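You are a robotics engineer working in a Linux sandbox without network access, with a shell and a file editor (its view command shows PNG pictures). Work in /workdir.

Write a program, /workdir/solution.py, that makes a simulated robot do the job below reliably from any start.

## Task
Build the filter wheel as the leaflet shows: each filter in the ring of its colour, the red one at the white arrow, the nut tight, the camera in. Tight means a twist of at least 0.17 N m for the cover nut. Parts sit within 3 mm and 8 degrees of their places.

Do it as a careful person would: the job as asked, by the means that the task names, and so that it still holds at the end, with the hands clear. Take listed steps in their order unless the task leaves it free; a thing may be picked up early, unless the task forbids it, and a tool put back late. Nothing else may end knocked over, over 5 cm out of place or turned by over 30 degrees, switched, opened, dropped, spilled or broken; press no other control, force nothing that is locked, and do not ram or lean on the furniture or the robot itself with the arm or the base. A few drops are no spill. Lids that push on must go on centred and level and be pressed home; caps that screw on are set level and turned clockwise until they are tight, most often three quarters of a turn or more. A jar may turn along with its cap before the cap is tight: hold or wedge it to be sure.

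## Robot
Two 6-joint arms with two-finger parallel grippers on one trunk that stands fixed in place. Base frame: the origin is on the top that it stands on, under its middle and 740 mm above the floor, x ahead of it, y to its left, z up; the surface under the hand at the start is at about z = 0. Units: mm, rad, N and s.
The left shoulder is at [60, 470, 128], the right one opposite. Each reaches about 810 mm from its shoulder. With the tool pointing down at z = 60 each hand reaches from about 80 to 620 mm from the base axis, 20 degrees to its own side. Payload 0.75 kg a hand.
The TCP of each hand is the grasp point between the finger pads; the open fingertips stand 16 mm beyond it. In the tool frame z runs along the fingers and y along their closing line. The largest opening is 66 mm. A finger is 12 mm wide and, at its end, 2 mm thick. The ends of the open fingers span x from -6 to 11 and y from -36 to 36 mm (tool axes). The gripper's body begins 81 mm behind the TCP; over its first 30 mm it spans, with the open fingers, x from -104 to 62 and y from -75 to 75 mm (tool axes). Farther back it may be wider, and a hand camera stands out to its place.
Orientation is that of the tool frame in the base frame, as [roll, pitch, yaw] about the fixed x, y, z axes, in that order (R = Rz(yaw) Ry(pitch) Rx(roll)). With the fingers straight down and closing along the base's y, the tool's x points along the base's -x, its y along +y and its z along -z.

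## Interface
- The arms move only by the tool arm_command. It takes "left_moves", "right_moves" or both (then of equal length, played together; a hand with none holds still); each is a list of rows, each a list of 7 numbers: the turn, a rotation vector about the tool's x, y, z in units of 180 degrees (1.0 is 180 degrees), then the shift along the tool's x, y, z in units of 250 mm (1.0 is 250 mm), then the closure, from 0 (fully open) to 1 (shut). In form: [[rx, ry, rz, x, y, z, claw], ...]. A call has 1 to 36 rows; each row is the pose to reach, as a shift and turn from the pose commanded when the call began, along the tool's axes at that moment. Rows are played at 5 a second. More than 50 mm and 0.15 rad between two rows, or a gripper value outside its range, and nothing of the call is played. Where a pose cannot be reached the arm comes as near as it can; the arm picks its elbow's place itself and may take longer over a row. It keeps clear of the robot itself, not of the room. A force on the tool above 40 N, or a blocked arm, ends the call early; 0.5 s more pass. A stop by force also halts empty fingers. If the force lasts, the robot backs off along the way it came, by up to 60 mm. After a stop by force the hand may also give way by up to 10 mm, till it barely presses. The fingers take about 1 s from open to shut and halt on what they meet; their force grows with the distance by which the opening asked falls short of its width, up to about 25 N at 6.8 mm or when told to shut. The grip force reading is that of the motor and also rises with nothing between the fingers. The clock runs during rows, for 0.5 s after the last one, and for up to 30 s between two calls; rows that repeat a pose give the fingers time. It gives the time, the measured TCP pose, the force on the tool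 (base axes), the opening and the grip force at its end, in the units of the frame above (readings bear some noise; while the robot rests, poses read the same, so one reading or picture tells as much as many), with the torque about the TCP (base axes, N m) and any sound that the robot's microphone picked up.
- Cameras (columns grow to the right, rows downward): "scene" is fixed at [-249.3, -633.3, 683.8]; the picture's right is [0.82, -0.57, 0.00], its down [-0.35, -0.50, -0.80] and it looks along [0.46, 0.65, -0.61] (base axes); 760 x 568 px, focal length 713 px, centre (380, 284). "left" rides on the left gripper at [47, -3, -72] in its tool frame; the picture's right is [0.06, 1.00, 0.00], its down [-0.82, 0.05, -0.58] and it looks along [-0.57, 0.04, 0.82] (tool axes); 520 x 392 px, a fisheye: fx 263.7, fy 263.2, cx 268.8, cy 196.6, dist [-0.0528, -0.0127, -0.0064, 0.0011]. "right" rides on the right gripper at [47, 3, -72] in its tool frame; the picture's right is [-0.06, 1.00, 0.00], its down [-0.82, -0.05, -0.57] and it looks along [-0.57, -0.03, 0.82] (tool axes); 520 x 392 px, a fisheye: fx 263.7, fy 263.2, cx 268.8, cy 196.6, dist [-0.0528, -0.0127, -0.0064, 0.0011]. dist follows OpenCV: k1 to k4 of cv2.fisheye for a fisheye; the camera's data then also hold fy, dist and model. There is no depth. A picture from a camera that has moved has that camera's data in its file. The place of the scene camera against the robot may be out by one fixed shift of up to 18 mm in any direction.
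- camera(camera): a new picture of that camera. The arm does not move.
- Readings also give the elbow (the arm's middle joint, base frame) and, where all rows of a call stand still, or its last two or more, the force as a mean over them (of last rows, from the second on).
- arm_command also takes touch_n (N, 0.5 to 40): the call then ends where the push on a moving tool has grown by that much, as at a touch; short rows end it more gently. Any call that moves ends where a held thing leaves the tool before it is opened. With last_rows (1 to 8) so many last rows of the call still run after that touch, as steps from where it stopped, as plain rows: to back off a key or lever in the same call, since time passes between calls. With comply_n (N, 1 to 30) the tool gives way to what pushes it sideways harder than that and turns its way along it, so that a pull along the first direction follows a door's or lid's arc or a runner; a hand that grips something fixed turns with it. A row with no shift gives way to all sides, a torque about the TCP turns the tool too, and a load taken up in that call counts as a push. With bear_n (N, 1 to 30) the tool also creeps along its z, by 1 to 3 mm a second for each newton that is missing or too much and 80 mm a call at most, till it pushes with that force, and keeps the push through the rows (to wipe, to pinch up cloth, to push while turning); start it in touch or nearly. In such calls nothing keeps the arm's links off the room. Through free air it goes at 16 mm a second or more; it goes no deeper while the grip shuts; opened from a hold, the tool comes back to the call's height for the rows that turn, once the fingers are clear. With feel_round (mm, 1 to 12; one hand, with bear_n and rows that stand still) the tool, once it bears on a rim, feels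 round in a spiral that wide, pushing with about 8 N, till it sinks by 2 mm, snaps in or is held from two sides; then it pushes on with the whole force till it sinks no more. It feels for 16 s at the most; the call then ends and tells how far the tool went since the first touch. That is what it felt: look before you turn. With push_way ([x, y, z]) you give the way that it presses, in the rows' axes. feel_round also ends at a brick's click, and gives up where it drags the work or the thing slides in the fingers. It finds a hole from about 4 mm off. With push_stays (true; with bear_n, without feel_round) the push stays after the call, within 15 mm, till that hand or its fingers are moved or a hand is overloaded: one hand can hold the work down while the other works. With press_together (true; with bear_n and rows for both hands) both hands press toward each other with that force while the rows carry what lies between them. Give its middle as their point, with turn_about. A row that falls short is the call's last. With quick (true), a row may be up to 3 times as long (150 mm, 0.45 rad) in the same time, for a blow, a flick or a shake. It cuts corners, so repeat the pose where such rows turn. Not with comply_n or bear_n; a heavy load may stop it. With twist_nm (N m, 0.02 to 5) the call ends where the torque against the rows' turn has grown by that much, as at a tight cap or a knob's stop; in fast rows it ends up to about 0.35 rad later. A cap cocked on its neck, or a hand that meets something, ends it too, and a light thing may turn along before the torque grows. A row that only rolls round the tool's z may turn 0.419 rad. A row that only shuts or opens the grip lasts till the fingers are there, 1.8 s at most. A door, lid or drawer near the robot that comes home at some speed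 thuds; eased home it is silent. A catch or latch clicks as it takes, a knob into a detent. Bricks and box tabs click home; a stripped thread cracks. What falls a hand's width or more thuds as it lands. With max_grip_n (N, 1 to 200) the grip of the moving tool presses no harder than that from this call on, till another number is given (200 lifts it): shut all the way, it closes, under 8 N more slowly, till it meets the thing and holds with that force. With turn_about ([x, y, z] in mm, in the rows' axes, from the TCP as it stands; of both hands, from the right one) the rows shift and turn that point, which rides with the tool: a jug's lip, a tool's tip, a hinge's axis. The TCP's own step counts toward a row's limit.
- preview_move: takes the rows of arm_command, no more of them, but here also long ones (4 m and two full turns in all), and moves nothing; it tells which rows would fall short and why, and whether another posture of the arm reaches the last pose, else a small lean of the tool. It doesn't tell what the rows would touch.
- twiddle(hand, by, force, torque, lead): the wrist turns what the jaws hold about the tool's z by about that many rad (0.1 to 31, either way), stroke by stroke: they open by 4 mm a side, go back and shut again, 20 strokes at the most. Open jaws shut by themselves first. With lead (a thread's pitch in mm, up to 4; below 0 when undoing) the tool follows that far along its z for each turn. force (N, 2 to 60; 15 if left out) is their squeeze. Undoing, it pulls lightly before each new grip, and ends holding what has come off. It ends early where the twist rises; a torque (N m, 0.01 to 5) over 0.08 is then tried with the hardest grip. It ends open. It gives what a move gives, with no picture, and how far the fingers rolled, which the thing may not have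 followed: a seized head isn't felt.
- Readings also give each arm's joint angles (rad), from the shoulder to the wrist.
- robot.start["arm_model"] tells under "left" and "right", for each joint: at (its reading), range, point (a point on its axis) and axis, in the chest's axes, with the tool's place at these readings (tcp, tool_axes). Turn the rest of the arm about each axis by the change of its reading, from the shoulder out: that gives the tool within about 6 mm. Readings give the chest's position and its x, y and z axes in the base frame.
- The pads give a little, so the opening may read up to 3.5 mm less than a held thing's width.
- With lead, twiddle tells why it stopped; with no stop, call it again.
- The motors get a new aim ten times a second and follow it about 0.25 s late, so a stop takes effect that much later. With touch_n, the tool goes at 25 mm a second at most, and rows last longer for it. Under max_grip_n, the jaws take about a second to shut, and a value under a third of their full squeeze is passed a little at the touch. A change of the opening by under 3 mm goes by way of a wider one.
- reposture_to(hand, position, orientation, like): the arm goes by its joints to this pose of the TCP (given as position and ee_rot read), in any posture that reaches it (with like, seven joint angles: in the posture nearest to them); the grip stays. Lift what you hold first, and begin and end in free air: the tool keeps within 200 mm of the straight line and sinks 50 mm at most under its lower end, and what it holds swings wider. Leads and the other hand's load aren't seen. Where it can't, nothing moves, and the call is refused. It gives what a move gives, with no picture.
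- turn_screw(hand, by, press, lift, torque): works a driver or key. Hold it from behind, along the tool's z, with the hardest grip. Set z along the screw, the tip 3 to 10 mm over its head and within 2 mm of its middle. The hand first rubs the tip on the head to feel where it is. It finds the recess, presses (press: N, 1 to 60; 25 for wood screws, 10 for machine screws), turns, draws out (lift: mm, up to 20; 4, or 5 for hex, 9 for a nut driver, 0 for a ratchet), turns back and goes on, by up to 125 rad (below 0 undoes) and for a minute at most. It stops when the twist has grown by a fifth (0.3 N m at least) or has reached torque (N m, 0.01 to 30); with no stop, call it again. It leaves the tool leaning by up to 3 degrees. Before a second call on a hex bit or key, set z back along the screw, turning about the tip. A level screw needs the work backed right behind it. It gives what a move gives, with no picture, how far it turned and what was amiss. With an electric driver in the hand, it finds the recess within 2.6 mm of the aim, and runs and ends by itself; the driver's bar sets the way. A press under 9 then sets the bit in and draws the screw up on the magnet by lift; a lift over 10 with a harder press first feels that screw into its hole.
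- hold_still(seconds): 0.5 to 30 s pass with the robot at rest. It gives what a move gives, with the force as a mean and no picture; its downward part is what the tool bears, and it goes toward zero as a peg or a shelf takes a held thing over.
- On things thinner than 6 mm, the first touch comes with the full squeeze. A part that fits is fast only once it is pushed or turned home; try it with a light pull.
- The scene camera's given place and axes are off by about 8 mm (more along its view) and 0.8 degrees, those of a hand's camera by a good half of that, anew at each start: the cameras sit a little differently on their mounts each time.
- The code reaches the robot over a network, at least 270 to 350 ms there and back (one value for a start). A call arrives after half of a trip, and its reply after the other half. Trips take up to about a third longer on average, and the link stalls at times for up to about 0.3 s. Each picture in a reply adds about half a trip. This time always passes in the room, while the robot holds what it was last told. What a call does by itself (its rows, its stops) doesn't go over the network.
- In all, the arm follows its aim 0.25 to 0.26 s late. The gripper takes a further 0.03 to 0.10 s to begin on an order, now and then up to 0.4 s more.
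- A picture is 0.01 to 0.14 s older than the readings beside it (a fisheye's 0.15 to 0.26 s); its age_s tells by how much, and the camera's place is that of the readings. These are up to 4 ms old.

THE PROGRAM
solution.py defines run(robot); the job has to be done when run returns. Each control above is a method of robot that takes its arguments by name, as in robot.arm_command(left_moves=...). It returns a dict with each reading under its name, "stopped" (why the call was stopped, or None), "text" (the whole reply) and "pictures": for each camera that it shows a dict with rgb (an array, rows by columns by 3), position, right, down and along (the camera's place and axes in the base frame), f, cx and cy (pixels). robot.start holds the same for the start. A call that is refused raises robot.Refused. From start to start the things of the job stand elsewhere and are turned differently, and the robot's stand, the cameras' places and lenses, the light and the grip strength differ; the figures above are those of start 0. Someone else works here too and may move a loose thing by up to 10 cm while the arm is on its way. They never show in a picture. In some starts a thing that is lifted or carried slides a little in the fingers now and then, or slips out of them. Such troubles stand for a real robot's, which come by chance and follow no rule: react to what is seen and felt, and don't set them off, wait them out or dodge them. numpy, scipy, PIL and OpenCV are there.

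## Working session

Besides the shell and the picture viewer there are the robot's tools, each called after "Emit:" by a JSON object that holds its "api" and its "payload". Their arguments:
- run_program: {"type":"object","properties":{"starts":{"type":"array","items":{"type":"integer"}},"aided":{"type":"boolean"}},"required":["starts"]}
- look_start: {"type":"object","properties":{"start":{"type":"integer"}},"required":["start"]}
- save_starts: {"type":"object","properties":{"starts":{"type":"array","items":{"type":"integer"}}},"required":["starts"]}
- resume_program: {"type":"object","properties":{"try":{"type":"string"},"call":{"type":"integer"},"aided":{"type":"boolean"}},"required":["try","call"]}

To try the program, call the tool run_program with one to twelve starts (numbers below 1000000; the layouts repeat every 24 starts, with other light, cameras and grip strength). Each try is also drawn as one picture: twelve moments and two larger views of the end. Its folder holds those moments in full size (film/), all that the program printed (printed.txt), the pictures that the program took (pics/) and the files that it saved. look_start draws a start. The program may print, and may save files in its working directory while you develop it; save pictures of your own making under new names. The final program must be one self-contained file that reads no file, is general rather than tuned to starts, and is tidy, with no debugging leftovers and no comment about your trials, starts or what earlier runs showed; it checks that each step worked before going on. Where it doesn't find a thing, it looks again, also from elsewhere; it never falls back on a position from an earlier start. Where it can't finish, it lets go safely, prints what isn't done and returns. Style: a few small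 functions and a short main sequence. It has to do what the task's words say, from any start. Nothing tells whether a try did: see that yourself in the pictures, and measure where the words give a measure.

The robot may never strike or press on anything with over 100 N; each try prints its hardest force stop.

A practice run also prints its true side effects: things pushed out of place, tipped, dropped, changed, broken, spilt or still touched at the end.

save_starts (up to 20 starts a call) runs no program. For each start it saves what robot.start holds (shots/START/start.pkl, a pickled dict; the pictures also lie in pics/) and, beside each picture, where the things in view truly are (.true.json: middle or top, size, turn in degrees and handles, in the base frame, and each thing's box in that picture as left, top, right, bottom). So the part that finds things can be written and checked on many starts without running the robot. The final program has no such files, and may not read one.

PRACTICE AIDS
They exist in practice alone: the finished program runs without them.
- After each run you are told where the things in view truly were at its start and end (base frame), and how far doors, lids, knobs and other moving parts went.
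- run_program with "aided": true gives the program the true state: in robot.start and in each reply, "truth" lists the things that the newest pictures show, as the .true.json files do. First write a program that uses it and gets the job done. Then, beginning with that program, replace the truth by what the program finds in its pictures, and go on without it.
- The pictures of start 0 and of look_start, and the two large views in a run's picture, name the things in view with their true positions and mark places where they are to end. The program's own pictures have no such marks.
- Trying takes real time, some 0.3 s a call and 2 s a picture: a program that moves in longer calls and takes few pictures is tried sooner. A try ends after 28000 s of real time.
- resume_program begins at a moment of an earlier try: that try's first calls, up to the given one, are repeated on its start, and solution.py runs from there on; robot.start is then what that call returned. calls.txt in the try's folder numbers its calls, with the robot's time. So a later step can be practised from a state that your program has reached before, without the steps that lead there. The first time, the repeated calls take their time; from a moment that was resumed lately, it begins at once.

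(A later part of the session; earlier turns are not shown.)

```bash
cd /workdir && cat src/70_look.py
```

```text
# ---------------------------------------------------------------- looking

SWEEP = [(0.15, -1.57), (-0.25, -1.57), (-0.7, -1.57), (-1.15, -1.57), (-1.6, -1.57), (-1.4, 1.57), (-0.95, 1.57), (-0.5, 1.57), (-0.08, 1.57)]
GAZES = [(0, 0.3, 0, 190), (1, 0.5, -0.2, 130), (2, 0.2, 0.2, 120), (0, 0.1, 0, 115), (-2, 0.2, -0.2, 120), (-1, 0.5, 0.2, 130), (0, 0.3, 0, 120)]
MIDDLE = np.array([[120, -200], [400, 220]])
SURE, LIKELY = 0.5, 0.36


def look_from(arm, poses):
    views = []
    for pose in poses:
        arm.move(pose)
        views.append(arm.look())
    return views


def sweep(arm):
    return look_from(arm, [lookout(arm, *stop) for stop in SWEEP])


def leads_to(bench, part, views, corners):
    """The poses in which the part may lie on the table or the wheel, the likeliest first. Places that a part of like size takes are left out."""
    fits = spot(views, part, corners)
    if part is not bench.housing and bench.parts[SEATS[part.name][0]].placed and part.handled:
        seat = bench.seat(part)[:3, 3]
        fits += [fit for fit in spot(views, part, corners, seat[2]) if np.linalg.norm(fit.pose[:3, 3] - seat) < 160]
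    others = [other for other in bench.parts.values() if other is not part and other.pose is not None]
    return [fit.pose for fit in sorted(fits, reverse=True) if fit.score > (SURE if part.radius > 50 else LIKELY) * 0.85
            and all(np.hypot(*(other.middle() - part.middle(fit.pose))[:2]) + abs(other.radius - part.radius) > 15
                    or fit.score > 0.6 for other in others)]


def survey(bench):
    """Looks over the table with both hands, calibrates both arms on the housing and notes where everything is."""
    housing, wide, close, sightings = bench.housing, [], [], []
    bench.arms[1].move(lookout(bench.arms[1], roll=-1.57))
    for arm in bench.arms:
        views = sweep(arm)
        find_fingers(arm, views)
        wide += [(arm, view) for view in views]
        fits = [fit for view in views[2:8] for fit in spot([arm.view(view.picture, view.joints)], housing, MIDDLE)]
        if not fits or max(fits).score < LIKELY:
            raise Trouble("the housing is nowhere to be seen")
        place = max(fits).pose[:3, 3] * [1, 1, 0] + BOARD * Z
        for view in look_from(arm, [gaze(arm, place, *angles, distance * Z) for *angles, distance in GAZES]):
            close.append((arm, view))
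            sightings += [(arm, view, fit) for fit in spot([view], housing, around(place, 45))[:1] if fit.score > 0.62]
        arm.move(shifted(arm.pose, 60 * Z), rest=0)
        arm.move(lookout(arm), rest=0)
    housing.pose = calibrate(bench.arms, sightings)
    close = [(arm, arm.view(view.picture, view.joints)) for arm, view in close]
    sightings = [(arm, view, Fit([view], housing.shape, housing.pose, housing.spread)) for arm, view in close]
    LOG("sightings", *["%.2f" % sighting[2].score for sighting in sightings])  #D
    bench.board = housing.pose = calibrate(bench.arms, [sighting for sighting in sightings if sighting[2].score > 0.42])
    housing.placed, bench.arms[0].wall = True, bench.board[1, 3] + WALL
    views = [arm.view(view.picture, view.joints) for arm, view in wide]
    for part in (bench.parts[name] for name in ORDER):
        part.leads = leads_to(bench, part, views, TABLE)
        part.pose = part.leads.pop(0) if part.leads else None
        LOG("lead", part.name, *[ERR(bench, part, pose) for pose in [part.pose] + part.leads if pose is not None])  #D
    bench.map_clutter(views)


def inspect(bench, arm, place, distance):
    """Two views of a place from different sides."""
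    views = []
    for rolls, offset in (((-0.6, 0, 0.6), [-30, 0, distance + 28]), ((-2, -1.2, 1.2, 2), [3, 0, distance])):
        for back in (0, 40, 80, 130):
            pose = bench.easiest(arm, [gaze(arm, place, roll, lean, side, offset + back * Z) for roll in rolls
                                       for lean in (0, 0.3, -0.25, -0.5) for side in (0, 0.3, -0.3)])
            if bench.crowding(arm.within_reach(pose), WIDEST) < 0:
                break
        bench.travel(arm, pose)
        views.append(arm.look())
    return views


def find(bench, part):
    """Looks closely where the part is thought to be; failing that, around there and then over the whole table.
    Gives the arm that found it and that arm's views of it."""
    leads, sweeps = [part.pose] * (part.pose is not None) + part.leads, list(bench.arms)
    part.leads, last = [], part.pose if part.placed else None
    for _ in range(7):
        while sweeps and not leads:
            arm = bench.call(sweeps.pop(-1 if part.name in ORDER[-3:] else 0))
            bench.travel(arm, lookout(arm))
            leads = leads_to(bench, part, sweep(arm), TABLE)[:3]
        if not leads:
            break
        part.pose = leads.pop(0)
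        place = part.middle()
        arm = bench.call(min(bench.arms, key=lambda arm: np.linalg.norm(arm.pivots[1] - place)))
        views = inspect(bench, arm, place, 75 + max(part.radius, part.height) / 2)
        poses = [pose for view in views[::-1] for pose in leads_to(bench, part, [view], around(place, 130))[:2]]
        near = [pose for pose in poses if np.linalg.norm(part.middle(pose) - place) < 35]
        fit = max(polish(views, part, pose) for pose in near + [part.pose])
        LOG("find", part.name, place, "%.2f" % fit.score, ERR(bench, part, fit.pose), len(near), *["| " + ERR(bench, part, pose) for pose in poses])  #D
        for view in views: SHOT("find", view, part, fit)  #D
        if fit.score > (0.39 if near and part.round else SURE if near or part.placed else 0.62):
            part.pose = fit.pose
            return arm, views
        leads = [pose for pose in poses if np.linalg.norm(part.middle(pose) - place) > 35][:1] + leads
    part.pose = last
    raise Trouble(f"the {part.name} part is nowhere to be seen")


def check_grip(arm):
    """Looks how the held part sits in the fingers now. Gives the view, with that part left out."""
    part, view = arm.load, arm.look()
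    base, view.pose = view.pose, arm.mount
    fit = max(Fit([view], part.outline, arm.held, np.array([2.5, 0.4, 2.5, 0.02, 0.12, 0.05]), search) for search in (2.5, 7))
    SHOT("hand", view, part, fit)  #D
    LOG("in hand", part.name, "%.2f" % fit.score, gap(fit.pose, arm.held) * [1, 1, 1, 57, 57, 57], "open", arm.opening)  #D
    seen_well = tilt(arm.held) > 2.5  # The fingers hide most of a part that is held aslant.
    if fit.score < 0.25 * seen_well or abs(arm.opening - part.grip[0] + 1) > 3:
        raise Trouble(f"the {part.name} part is not properly in the fingers")
    arm.held = fit.pose
    view.hide(carry(arm.held, part.hull), 3)
    view.pose = base
    return view


def refit(bench, views, names):
    """Fits those of the named parts that are on the wheel, from the top down, each hiding what lies behind it. Gives their scores."""
    scores = {}
    for part in (bench.parts[name] for name in names if bench.parts[name].placed):
        fit = Fit(views, part.shape, part.pose, part.spread * [0.4, 0.4, 0.4, 0.5, 0.5, 0.3], 2.5)
        if fit.score < 0.62:
            others = [bench.seat(part)] if part.round else [turned(part, part.pose, Z * spin) for spin in (0.2, -0.2, 0.4, -0.4)]
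            wide = max(Fit(views, part.shape, pose, part.spread, 10) for pose in [part.pose, *others])
            fit = wide if wide.score > max(fit.score + 0.1, LIKELY) else fit
        for view in views: SHOT("refit", view, part, fit)  #D
        LOG("  refit", part.name, "%.2f" % fit.score, gap(fit.pose, part.pose) * [1, 1, 1, 57, 57, 57])  #D
        scores[part.name] = fit.score
        if fit.score > 0.28:
            part.pose = fit.pose
        for view in views:
            view.hide(carry(part.pose, part.hull), 2)
    return scores


def review(bench, arm):
    """Looks at the wheel, follows it if it has moved, and notes which of the parts in sight sit as they should."""
    cover, nut = bench.parts["cover"], bench.parts["nut"]
    names = ("camera", "nut", "cover") if cover.placed else (*FILTERS, "disc", "housing")
    base = cover if cover.placed else bench.housing
    scores = refit(bench, inspect(bench, arm, base.middle(), 115), names)
    if scores[base.name] < SURE:
        before, views = base.pose, find(bench, base)[1]
        change = gap(base.pose, before) * [1, 1, 0, 0, 0, 1]
        for part in bench.parts.values():
            if part.placed and part is not base:
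                part.pose = nudge(before, change) @ inverse(before) @ part.pose
        scores = refit(bench, views, names)
    for part in (bench.parts[name] for name in scores if name != "housing"):
        miss = inverse(bench.seat(part)) @ part.pose
        aside, spin = np.hypot(*miss[:2, 3]), abs(heading(miss[:3, 0])) * (not part.round)
        LOG("  review", part.name, miss[:3, 3], "tilt", np.degrees(tilt(miss)), "yaw", np.degrees(spin), TRUE(part.name))  #D
        if not (part.seated and part in (cover, nut)):
            slop = 3 if part is cover else 1
            part.placed = scores[part.name] > LIKELY and aside < 8 and miss[2, 3] > -7
            part.seated = part.placed and part is not nut and aside < 2.5 * slop and spin < 0.04 * slop and miss[2, 3] < 2.5 and tilt(miss) < 0.1
            if not part.seated: LOG("  UNSEATED", part.name, part.placed)  #D
    if cover.seated:
        bench.housing.pose = cover.pose @ frame(-SEATS["cover"][1])
    LOG("  housing", TRUE("housing"))  #D
```

```bash
cd /workdir && cat src/80_work.py
```

```text
# ---------------------------------------------------------------- handling

TAPS = [np.zeros(6)] * 2 + [np.r_[radius * turn(Z * 2.4 * k)[:, 0], 0, 0, 0.008 * radius * (-1) ** k]
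                            for k, radius in enumerate([1, 1, 1, 1.5, 1.5, 2, 2, 2])]
THREAD, PRESS = 6.3, 6
TIGHT, DRAG = 0.17, 0.09  # N m; the wrist reads up to DRAG more than the nut gets


def grasp(bench, arm, part, grip, views):
    """Closes the fingers on the part, looking once more that it is still there."""
    bench.travel(arm, part.pose @ grip @ frame(-(35 + part.height / 2) * Z))
    views = [*views, arm.look()]
    fit, last = (Fit(some, part.shape, part.pose, part.spread, 3) for some in (views, views[-1:]))
    LOG("hover %.2f %.2f" % (fit.score, last.score), ERR(bench, part, fit.pose)); SHOT("hover", views[-1], part, last)  #D
    if last.score < 0.3 or np.linalg.norm(part.middle(last.pose) - part.middle(fit.pose)) > 5:
        raise Trouble(f"the {part.name} part is no longer where it was")
    level = part.round and tilt(fit.pose) < 0.1
    part.pose = frame(part.middle(fit.pose) - part.core * Z, levelled(fit.pose)[:3, :3]) if level else fit.pose
    tool = part.pose @ grip
    arm.grip(part.grip[0] + 12)
    above = arm.within_reach(tool @ frame(-(15 + part.height / 3) * Z))
    arm.move(above, step=10)
    arm.settle(above, within=1.2)
    arm.move(tool, step=4, touch_n=15)
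    arm.settle(tool, within=0.6)
    LOG("at grip", gap(arm.pose, tool) * [1, 1, 1, 57, 57, 57])  #D
    if np.linalg.norm(gap(arm.pose, tool)[:3]) > 5:
        raise Trouble(f"the hand does not get to the {part.name} part")
    close(arm, part, inverse(arm.pose) @ part.pose)


def close(arm, part, held):
    arm.grip(0)
    part.handled = True
    arm.load, arm.held, part.pose = part, shifted(held, -Y * carry(held, part.grip[1] * Z)[1]), None
    check_grip(arm)


def release(arm):
    """Opens the fingers and draws them back."""
    part, arm.load = arm.load, None
    if part:
        part.pose = arm.pose @ arm.held
        if arm.opening < 8 and not part.placed:
            part.pose[2, 3] = BOARD
        arm.grip(part.grip[0] + 12)
    arm.move(arm.within_reach(arm.pose @ frame(-45 * Z)), step=10, rest=0)
    arm.grip(WIDEST)


def height_over(arm, seat):
    return gap(arm.pose @ arm.held, seat)[2]


def lower(arm, seat):
    """Feeds the held part down towards the seat till it bears. Gives the height that is left."""
    aimed = height = height_over(arm, seat)
    while aimed > -14 and height - aimed < (1.5 if arm.force[2] > 6 else 6):
        keep, aimed = 0.6 if height - aimed < 2 else 1, aimed - 3
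        arm.creep(shifted(seat, aimed * Z) @ inverse(arm.held), arm.held[:3, 3], keep)
        height = height_over(arm, seat)
        if aimed < 14 or height - aimed > 1.5: LOG("    down", aimed, gap(arm.pose @ arm.held, seat) * [1, 1, 1, 57, 57, 57], arm.force)  #D
    return height


def lift(arm, height):
    arm.move(arm.within_reach(shifted(arm.pose, height * Z)), step=8, rest=0)


def carry_over(bench, arm, seat, height):
    """Takes the held part to this height over the seat. Gives the turn about its axis that suits the arm best."""
    spins = [frame(axes=turn(Z * spin)) for spin in (SPINS if arm.load.round else [0])]
    spin = min(spins, key=lambda spin: bench.cost(arm, seat @ spin @ inverse(arm.held), arm.load.grip[0] + 12))
    bench.travel(arm, shifted(seat, height * Z) @ spin @ inverse(arm.held))
    return spin


def set_down(bench, arm, place):
    """Stands the held part on a free place."""
    lift(arm, 25 + SEATS[arm.load.name][2] * arm.load.placed)
    arm.load.placed = False
    place = place @ carry_over(bench, arm, place, 30)
    with contextlib.suppress(Trouble):
        check_grip(arm)
    arm.move(shifted(place, 8 * Z) @ inverse(arm.held), step=8)
    lower(arm, place)
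    release(arm)


def insert(bench, arm, part):
    """Brings the held part onto its seat. Where it catches, lifts it a little, looks again and tries close by."""
    (base, _, entry), seat = SEATS[part.name], bench.seat(part)
    spin = frame(axes=levelled(inverse(seat) @ arm.pose @ arm.held)[:3, :3]) if part.round else np.eye(4)
    height = min(height_over(arm, seat), entry) if part.placed else entry
    if not part.placed:
        lift(arm, 25)
        check_grip(arm)
        spin = carry_over(bench, arm, seat, entry + 20)
    for count, tap in enumerate(TAPS):
        view = check_grip(arm)
        if part.round:
            refit(bench, [view], [name for name in (*FILTERS * (base == "disc"), "nut", base) if name != part.name])
        seat = nudge(bench.seat(part) @ spin, tap)
        above = shifted(seat, (height + 3.5) * Z) @ inverse(arm.held)
        arm.move(above, step=5)
        arm.settle(above, arm.held[:3, 3], 0.5)
        LOG("over seat", gap(arm.pose @ arm.held, seat) * [1, 1, 1, 57, 57, 57], TRUE(part.name), TRUE(base))  #D
        height = lower(arm, seat)
        if not part.round and 3 < height < entry - 4:
            arm.send([np.zeros(6)] * 3, bear_n=6, feel_round=3, push_way=(-arm.pose[2, :3]).tolist())
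            arm.goal, height = arm.joints, height_over(arm, seat)
            LOG("felt", gap(arm.pose @ arm.held, seat) * [1, 1, 1, 57, 57, 57], arm.force)  #D
        if -4 < height < {"nut": THREAD + 2.3, "camera": 2.3}.get(part.name, 1.6 + 0.1 * count):
            part.placed = True
            return
        arm.move(shifted(arm.pose, 8 * Z), step=4)
    raise Trouble(f"the {part.name} part does not go onto its seat")


def stroke(arm):
    """Turns the held nut clockwise as far as the wrist allows, and in a few short steps once it stiffens.
    Pressing on it keeps the wheel from turning along. Gives the greatest twist."""
    stiff, most = 0, 0
    while (room := 2.9 - arm.wound) > 0.08 and stiff < 5 and most < TIGHT + DRAG + 0.06 and arm.opening > 21.5:
        options = {} if stiff else {"twist_nm": 0.12}
        stopped = arm.roll(min(room, 0.09 if stiff else 1.5), 0.05 if stiff else 0.13, bear_n=PRESS, **options)
        stiff, most = stiff + 1 if stopped or arm.twist > 0.16 else 0, max(most, arm.twist * (not stopped))
        LOG("  turned %.2f twist %.2f" % (arm.wound, arm.twist), arm.force, arm.opening, arm.reply[arm.side + "_grip_force"], stopped and stopped[:60])  #D
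        if not stopped and most > max(TIGHT + DRAG, arm.twist + 0.04):
            break
    arm.send([[0, 0, 0, 0, 0, -np.clip(arm.force[2] / 1.4, 0, 7)]])
    return most


def regrip(bench, arm, nut):
    """Opens the fingers, turns the wrist back and grips the nut again on its axis."""
    nut.pose, arm.load = arm.pose @ arm.held, None
    arm.grip(nut.grip[0] + 12)
    while arm.wound > -2.65:
        arm.roll(-min(arm.wound + 2.8, 2.9), 0.35)
    view = arm.look()
    fit = Fit([view], nut.shape, nut.pose, np.array([3, 3, 2, 0.01, 0.01, 1]), 4)
    if fit.score < 0.22:
        raise Trouble("the nut is not under the hand")
    tool = frame(carry(fit.pose, (nut.grip[1] + TIP) * Z), swing(arm.pose[:3, 2], -bench.seat(nut)[:3, 2]) @ arm.pose[:3, :3])
    LOG("regrip %.2f" % fit.score, gap(arm.pose, tool) * [1, 1, 1, 57, 57, 57], gap(fit.pose, bench.seat(nut))[2], TRUE("nut"), TRUE("cover")); SHOT("regrip", view, nut, fit)  #D
    arm.settle(tool, within=0.6)
    close(arm, nut, inverse(arm.pose) @ fit.pose)


def screw(bench, arm, nut):
    """Screws the nut down till it is tight. Where the fingers slip early, a few more strokes draw it on."""
    for count in range(14):
        if count or arm.wound > 2 or np.hypot(*arm.held[:2, 3]) > 2.5 or tilt(arm.held) < np.pi - 0.07:
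            regrip(bench, arm, nut)
        before, twist = arm.pose @ arm.held, stroke(arm)
        LOG("stroke %.2f" % twist, height_over(arm, bench.seat(nut)))  #D
        bench.twists += [twist] * int(twist > TIGHT and height_over(arm, bench.seat(nut)) < 3.5)
        nut.seated = max(bench.twists, default=0) > TIGHT + DRAG + 0.03 * max(2 - len(bench.twists), -1)
        if arm.opening < 21.5:
            arm.held = inverse(arm.pose) @ before
            raise Trouble("the nut slips out of the fingers")
        if nut.seated:
            return
    raise Trouble("the nut does not get tight")


def fit_part(bench, part):
    """Takes the part to its seat; one that cannot be gripped for that, or that hides the wheel, is first set down on a better place."""
    arm, views = find(bench, part)
    grip, place = bench.plan(arm, part)
    grasp(bench, arm, part, grip, views)
    if place is not None:
        return set_down(bench, arm, place)
    if not (part.name == "nut" and part.placed):
        bench.twists = []
        insert(bench, arm, part)
    if part.name == "nut":
        screw(bench, arm, part)
    release(arm)
    review(bench, arm)


def let_go(bench):
    """Empties the hands and parks them; what is still held is put down on the board, unless it is on its seat."""
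    for arm in bench.arms:
        with contextlib.suppress(Trouble, bench.refused):
            arm.send([np.zeros(6)])
            if arm.load and arm.opening > 8 and not arm.load.placed:
                set_down(bench, arm, bench.free_place(arm, arm.load, lying=tilt(arm.held) < 1.9))
        with contextlib.suppress(Trouble, bench.refused):
            if arm.closure:
                release(arm)
            bench.park(arm)


def build(bench):
    """Fits the parts in their order, each till it is seen to sit. Gives the names of those that are left."""
    tries, failures, looked, dropped = dict.fromkeys(ORDER, 0), dict.fromkeys(ORDER, 0), True, False
    while (todo := [name for name in ORDER if not bench.parts[name].seated]) and tries[todo[0]] < 9:
        part, bench.failures = bench.parts[todo[0]], min(failures[todo[0]], 4)
        LOG("=====", todo[0], tries[todo[0]] + 1); SAVE(bench)  #D
        try:
            tries[part.name] += 1
            if dropped and not part.round:
                find(bench, part)
            if not bench.hides_wheel(part) and (not looked or part.name == "cover"):
                review(bench, bench.call(bench.arms[part.name in ORDER[-3:]]))
                looked = True
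            if all(bench.parts[name].seated for name in ORDER[:ORDER.index(part.name)]) and not part.seated:
                fit_part(bench, part)
            dropped = False
        except (Trouble, bench.refused) as trouble:
            print(f"Trying again: {trouble}")
            LOG("TROUBLE", trouble)  #D
            failures[part.name] += 1
            dropped = any(arm.load for arm in bench.arms) and not part.placed
            looked = not (part.placed or dropped)
            let_go(bench)
    return todo


def run(robot):
    bench = Bench(robot)
    for _ in range(2):
        try:
            survey(bench)
            break
        except (Trouble, bench.refused) as trouble:
            print(f"Looking again: {trouble}")
    else:
        print("Not done:", ", ".join(ORDER))
        return
    todo = build(bench)
    let_go(bench)
    print("Not done: " + ", ".join(todo) if todo else "The filter wheel is built.")
```

Emit:
{"api": "run_program", "payload": {"starts": [10,11,16,22], "aided": true}}

```text
start 10: the program ran to its end; ended at 1832 s after 933 calls; force stops 0; side effects: none; picture: runs/029_start10/film.png
truly, at the start (base frame, mm): filter disc middle [285.0, 178.0, 20.0], turned -40.0 degrees; red filter middle [208.0, 411.0, 6.0], turned 38.0 degrees; yellow filter middle [94.0, 211.0, 6.0], turned -134.0 degrees; green filter middle [320.0, 290.0, 15.0], turned -90.0 degrees; blue filter middle [253.0, 288.0, 15.0], turned -90.0 degrees; purple filter middle [432.0, 355.0, 6.0], turned -15.0 degrees; wheel cover middle [269.0, -168.0, 25.0], turned -90.0 degrees; planet camera middle [317.0, -317.0, 39.0], turned 158.0 degrees; cover nut middle [187.0, -326.0, 17.0], turned 139.0 degrees; filter wheel leaflet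 middle [507.0, -37.0, 133.0], turned -89.0 degrees; wheel housing middle [264.0, 10.0, 39.0], turned -90.0 degrees; filter wheel board middle [265.0, 10.0, 5.0], turned -90.0 degrees; yellow plug middle [378.0, -416.0, 7.0], turned -90.0 degrees; yellow lead middle [263.0, -448.0, 3.0]; yellow plug middle [378.0, -480.0, 7.0], turned -90.0 degrees
truly, at the end (base frame, mm): filter disc middle [268.0, 14.0, 28.0], turned -90.0 degrees; red filter middle [225.0, 13.0, 25.0], turned 144.0 degrees; yellow filter middle [254.0, -26.0, 25.0], turned -130.0 degrees; green filter middle [302.0, -11.0, 25.0], turned -39.0 degrees; blue filter middle [301.0, 39.0, 25.0], turned 88.0 degrees; purple filter middle [254.0, 53.0, 25.0], turned -123.0 degrees; wheel cover middle [277.0, 15.0, 41.0], turned -90.0 degrees; planet camera middle [225.0, 16.0, 74.0], turned 139.0 degrees; cover nut middle [267.0, 14.0, 63.0], turned 176.0 degrees; yellow plug middle [378.0, -480.0, 7.0], turned -90.0 degrees; yellow plug middle [378.0, -416.0, 7.0], turned -90.0 degrees; red plug middle [376.0, -541.0, 7.0], turned -90.0 degrees; yellow lead middle [263.0, -448.0, 3.0]; red plug middle [376.0, -605.0, 7.0], turned -90.0 degrees; red lead middle [263.0, -573.0, 3.0]; green plug middle [378.0, -666.0, 7.0], turned -90.0 degrees
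Trying again: dropped on purpose
Trying again: dropped on purpose
Trying again: dropped on purpose
Trying again: dropped on purpose
Trying again: dropped on purpose
Trying again: dropped on purpose
Trying again: dropped on purpose
Trying again: dropped on purpose
Trying again: dropped on purpose
The filter wheel is built.

start 11: the program ran to its end; ended at 2011 s after 1019 calls; force stops 0; side effects: none; picture: runs/029_start11/film.png
truly, at the start (base frame, mm): filter disc middle [285.0, 228.0, 20.0], turned -40.0 degrees; red filter middle [214.0, 410.0, 15.0], turned 178.0 degrees; yellow filter middle [193.0, 295.0, 15.0], turned -90.0 degrees; green filter middle [442.0, 348.0, 6.0], turned 42.0 degrees; blue filter middle [253.0, 338.0, 15.0], turned -90.0 degrees; purple filter middle [247.0, 522.0, 6.0], turned 47.0 degrees; wheel cover middle [164.0, -136.0, 25.0], turned 104.0 degrees; planet camera middle [428.0, -285.0, 30.0], turned 148.0 degrees; cover nut middle [113.0, -337.0, 8.0], turned 115.0 degrees; wheel housing middle [264.0, 60.0, 39.0], turned -90.0 degrees; filter wheel board middle [265.0, 60.0, 5.0], turned -90.0 degrees; filter wheel leaflet middle [501.0, 8.0, 133.0], turned -92.0 degrees; yellow plug middle [378.0, -366.0, 7.0], turned -90.0 degrees; yellow lead middle [263.0, -398.0, 3.0]
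truly, at the end (base frame, mm): filter disc middle [265.0, 60.0, 28.0], turned -90.0 degrees; blue filter middle [298.0, 85.0, 25.0], turned 53.0 degrees; purple filter middle [251.0, 99.0, 25.0], turned 28.0 degrees; wheel cover middle [239.0, -10.0, 51.0], turned -142.0 degrees; planet camera middle [428.0, -285.0, 30.0], turned 148.0 degrees; cover nut middle [113.0, -337.0, 8.0], turned 115.0 degrees; yellow plug middle [378.0, -430.0, 7.0], turned -90.0 degrees; red plug middle [376.0, -491.0, 7.0], turned -90.0 degrees; yellow plug middle [378.0, -366.0, 7.0], turned -90.0 degrees; red plug middle [376.0, -555.0, 7.0], turned -90.0 degrees; yellow lead middle [263.0, -398.0, 3.0]; red lead middle [263.0, -523.0, 3.0]; green plug middle [378.0, -616.0, 7.0], turned -90.0 degrees; wiring chart middle [634.0, -710.0, 133.0], turned -90.0 degrees
Trying again: dropped on purpose
Trying again: dropped on purpose
Trying again: dropped on purpose
Trying again: dropped on purpose
Trying again: dropped on purpose
Trying again: dropped on purpose
Trying again: dropped on purpose
Trying again: the cover part is nowhere to be seen
Trying again: the housing part is nowhere to be seen
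Trying again: the housing part is nowhere to be seen
Trying again: the housing part is nowhere to be seen
Trying again: the housing part is nowhere to be seen
Trying again: the housing part is nowhere to be seen
Trying again: the housing part is nowhere to be seen
Trying again: the housing part is nowhere to be seen
Not done: cover, nut, camera

start 16: the program ran to its end; ended at 1940 s after 973 calls; force stops 0; side effects: none; picture: runs/029_start16/film.png
truly, at the start (base frame, mm): filter disc middle [285.0, 127.0, 20.0], turned -40.0 degrees; red filter middle [218.0, 307.0, 15.0], turned -121.0 degrees; yellow filter middle [193.0, 195.0, 15.0], turned -90.0 degrees; green filter middle [475.0, 198.0, 6.0], turned -42.0 degrees; blue filter middle [264.0, 252.0, 15.0], turned -69.0 degrees; purple filter middle [465.0, 273.0, 6.0], turned 75.0 degrees; wheel cover middle [229.0, -223.0, 25.0], turned -77.0 degrees; planet camera middle [303.0, -456.0, 21.0], turned 168.0 degrees; cover nut middle [231.0, -368.0, 17.0], turned 15.0 degrees; filter wheel leaflet middle [506.0, -96.0, 133.0], turned -90.0 degrees; wheel housing middle [264.0, -40.0, 39.0], turned -90.0 degrees; filter wheel board middle [265.0, -40.0, 5.0], turned -90.0 degrees; yellow plug middle [378.0, -466.0, 7.0], turned -90.0 degrees; yellow lead middle [263.0, -498.0, 3.0]
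truly, at the end (base frame, mm): wheel cover middle [264.0, -87.0, 52.0], turned -85.0 degrees; planet camera middle [303.0, -456.0, 21.0], turned 168.0 degrees; cover nut middle [231.0, -368.0, 17.0], turned 15.0 degrees; yellow plug middle [378.0, -466.0, 7.0], turned -90.0 degrees; yellow plug middle [377.0, -530.0, 7.0], turned -90.0 degrees; yellow lead middle [263.0, -498.0, 3.0]; red plug middle [376.0, -591.0, 7.0], turned -90.0 degrees; red lead middle [263.0, -623.0, 3.0]; red plug middle [376.0, -655.0, 7.0], turned -90.0 degrees; green plug middle [378.0, -716.0, 7.0], turned -90.0 degrees; filter wheel leaflet middle [506.0, -96.0, 133.0], turned -90.0 degrees
Trying again: dropped on purpose
Trying again: dropped on purpose
Trying again: dropped on purpose
Trying again: dropped on purpose
Trying again: dropped on purpose
Trying again: the yellow part is not properly in the fingers
Trying again: dropped on purpose
Trying again: dropped on purpose
Trying again: the cover part is nowhere to be seen
Trying again: the disc part is nowhere to be seen
Trying again: the disc part is nowhere to be seen
Trying again: the disc part is nowhere to be seen
Trying again: the disc part is nowhere to be seen
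Trying again: the disc part is nowhere to be seen
Trying again: the disc part is nowhere to be seen
Not done: disc, blue, green, yellow, red, cover, nut, camera

start 22: the program ran to its end; ended at 849 s after 354 calls; force stops 0; side effects: none; picture: runs/029_start22/film.png
truly, at the start (base frame, mm): filter disc middle [285.0, 128.0, 20.0], turned -40.0 degrees; red filter middle [188.0, 308.0, 15.0], turned -135.0 degrees; yellow filter middle [96.0, 23.0, 6.0], turned 8.0 degrees; green filter middle [320.0, 240.0, 15.0], turned -90.0 degrees; blue filter middle [253.0, 238.0, 15.0], turned -90.0 degrees; purple filter middle [249.0, 367.0, 6.0], turned -63.0 degrees; wheel cover middle [269.0, -218.0, 25.0], turned -90.0 degrees; planet camera middle [334.0, -337.0, 39.0], turned 20.0 degrees; cover nut middle [203.0, -375.0, 17.0], turned 145.0 degrees; filter wheel leaflet middle [496.0, -58.0, 133.0], turned -90.0 degrees; wheel housing middle [265.0, -40.0, 39.0], turned -90.0 degrees; filter wheel board middle [265.0, -40.0, 5.0], turned -90.0 degrees; yellow plug middle [378.0, -466.0, 7.0], turned -90.0 degrees; yellow lead middle [263.0, -498.0, 3.0]; yellow plug middle [378.0, -530.0, 7.0], turned -90.0 degrees
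truly, at the end (base frame, mm): filter disc middle [266.0, -40.0, 28.0], turned -90.0 degrees; red filter middle [188.0, 308.0, 15.0], turned -135.0 degrees; yellow filter middle [96.0, 23.0, 6.0], turned 8.0 degrees; green filter middle [320.0, 240.0, 15.0], turned -90.0 degrees; blue filter middle [293.0, 63.0, 15.0], turned 124.0 degrees; purple filter middle [253.0, -1.0, 25.0], turned -107.0 degrees; wheel cover middle [270.0, -218.0, 25.0], turned -90.0 degrees; planet camera middle [334.0, -337.0, 39.0], turned 20.0 degrees; cover nut middle [203.0, -375.0, 17.0], turned 145.0 degrees; yellow plug middle [378.0, -466.0, 7.0], turned -90.0 degrees; yellow plug middle [378.0, -530.0, 7.0], turned -90.0 degrees; yellow lead middle [263.0, -498.0, 3.0]; red plug middle [376.0, -591.0, 7.0], turned -90.0 degrees; red plug middle [376.0, -655.0, 7.0], turned -90.0 degrees; red lead middle [263.0, -623.0, 3.0]; green plug middle [378.0, -716.0, 7.0], turned -90.0 degrees
Trying again: dropped on purpose
Trying again: dropped on purpose
Trying again: dropped on purpose
Trying again: there is no room to grip the blue part
Trying again: there is no room to grip the blue part
Trying again: there is no room to grip the blue part
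Trying again: there is no room to grip the blue part
Trying again: there is no room to grip the blue part
Trying again: there is no room to grip the blue part
Trying again: there is no room to grip the blue part
Trying again: there is no room to grip the blue part
Not done: blue, green, yellow, red, cover, nut, camera
```

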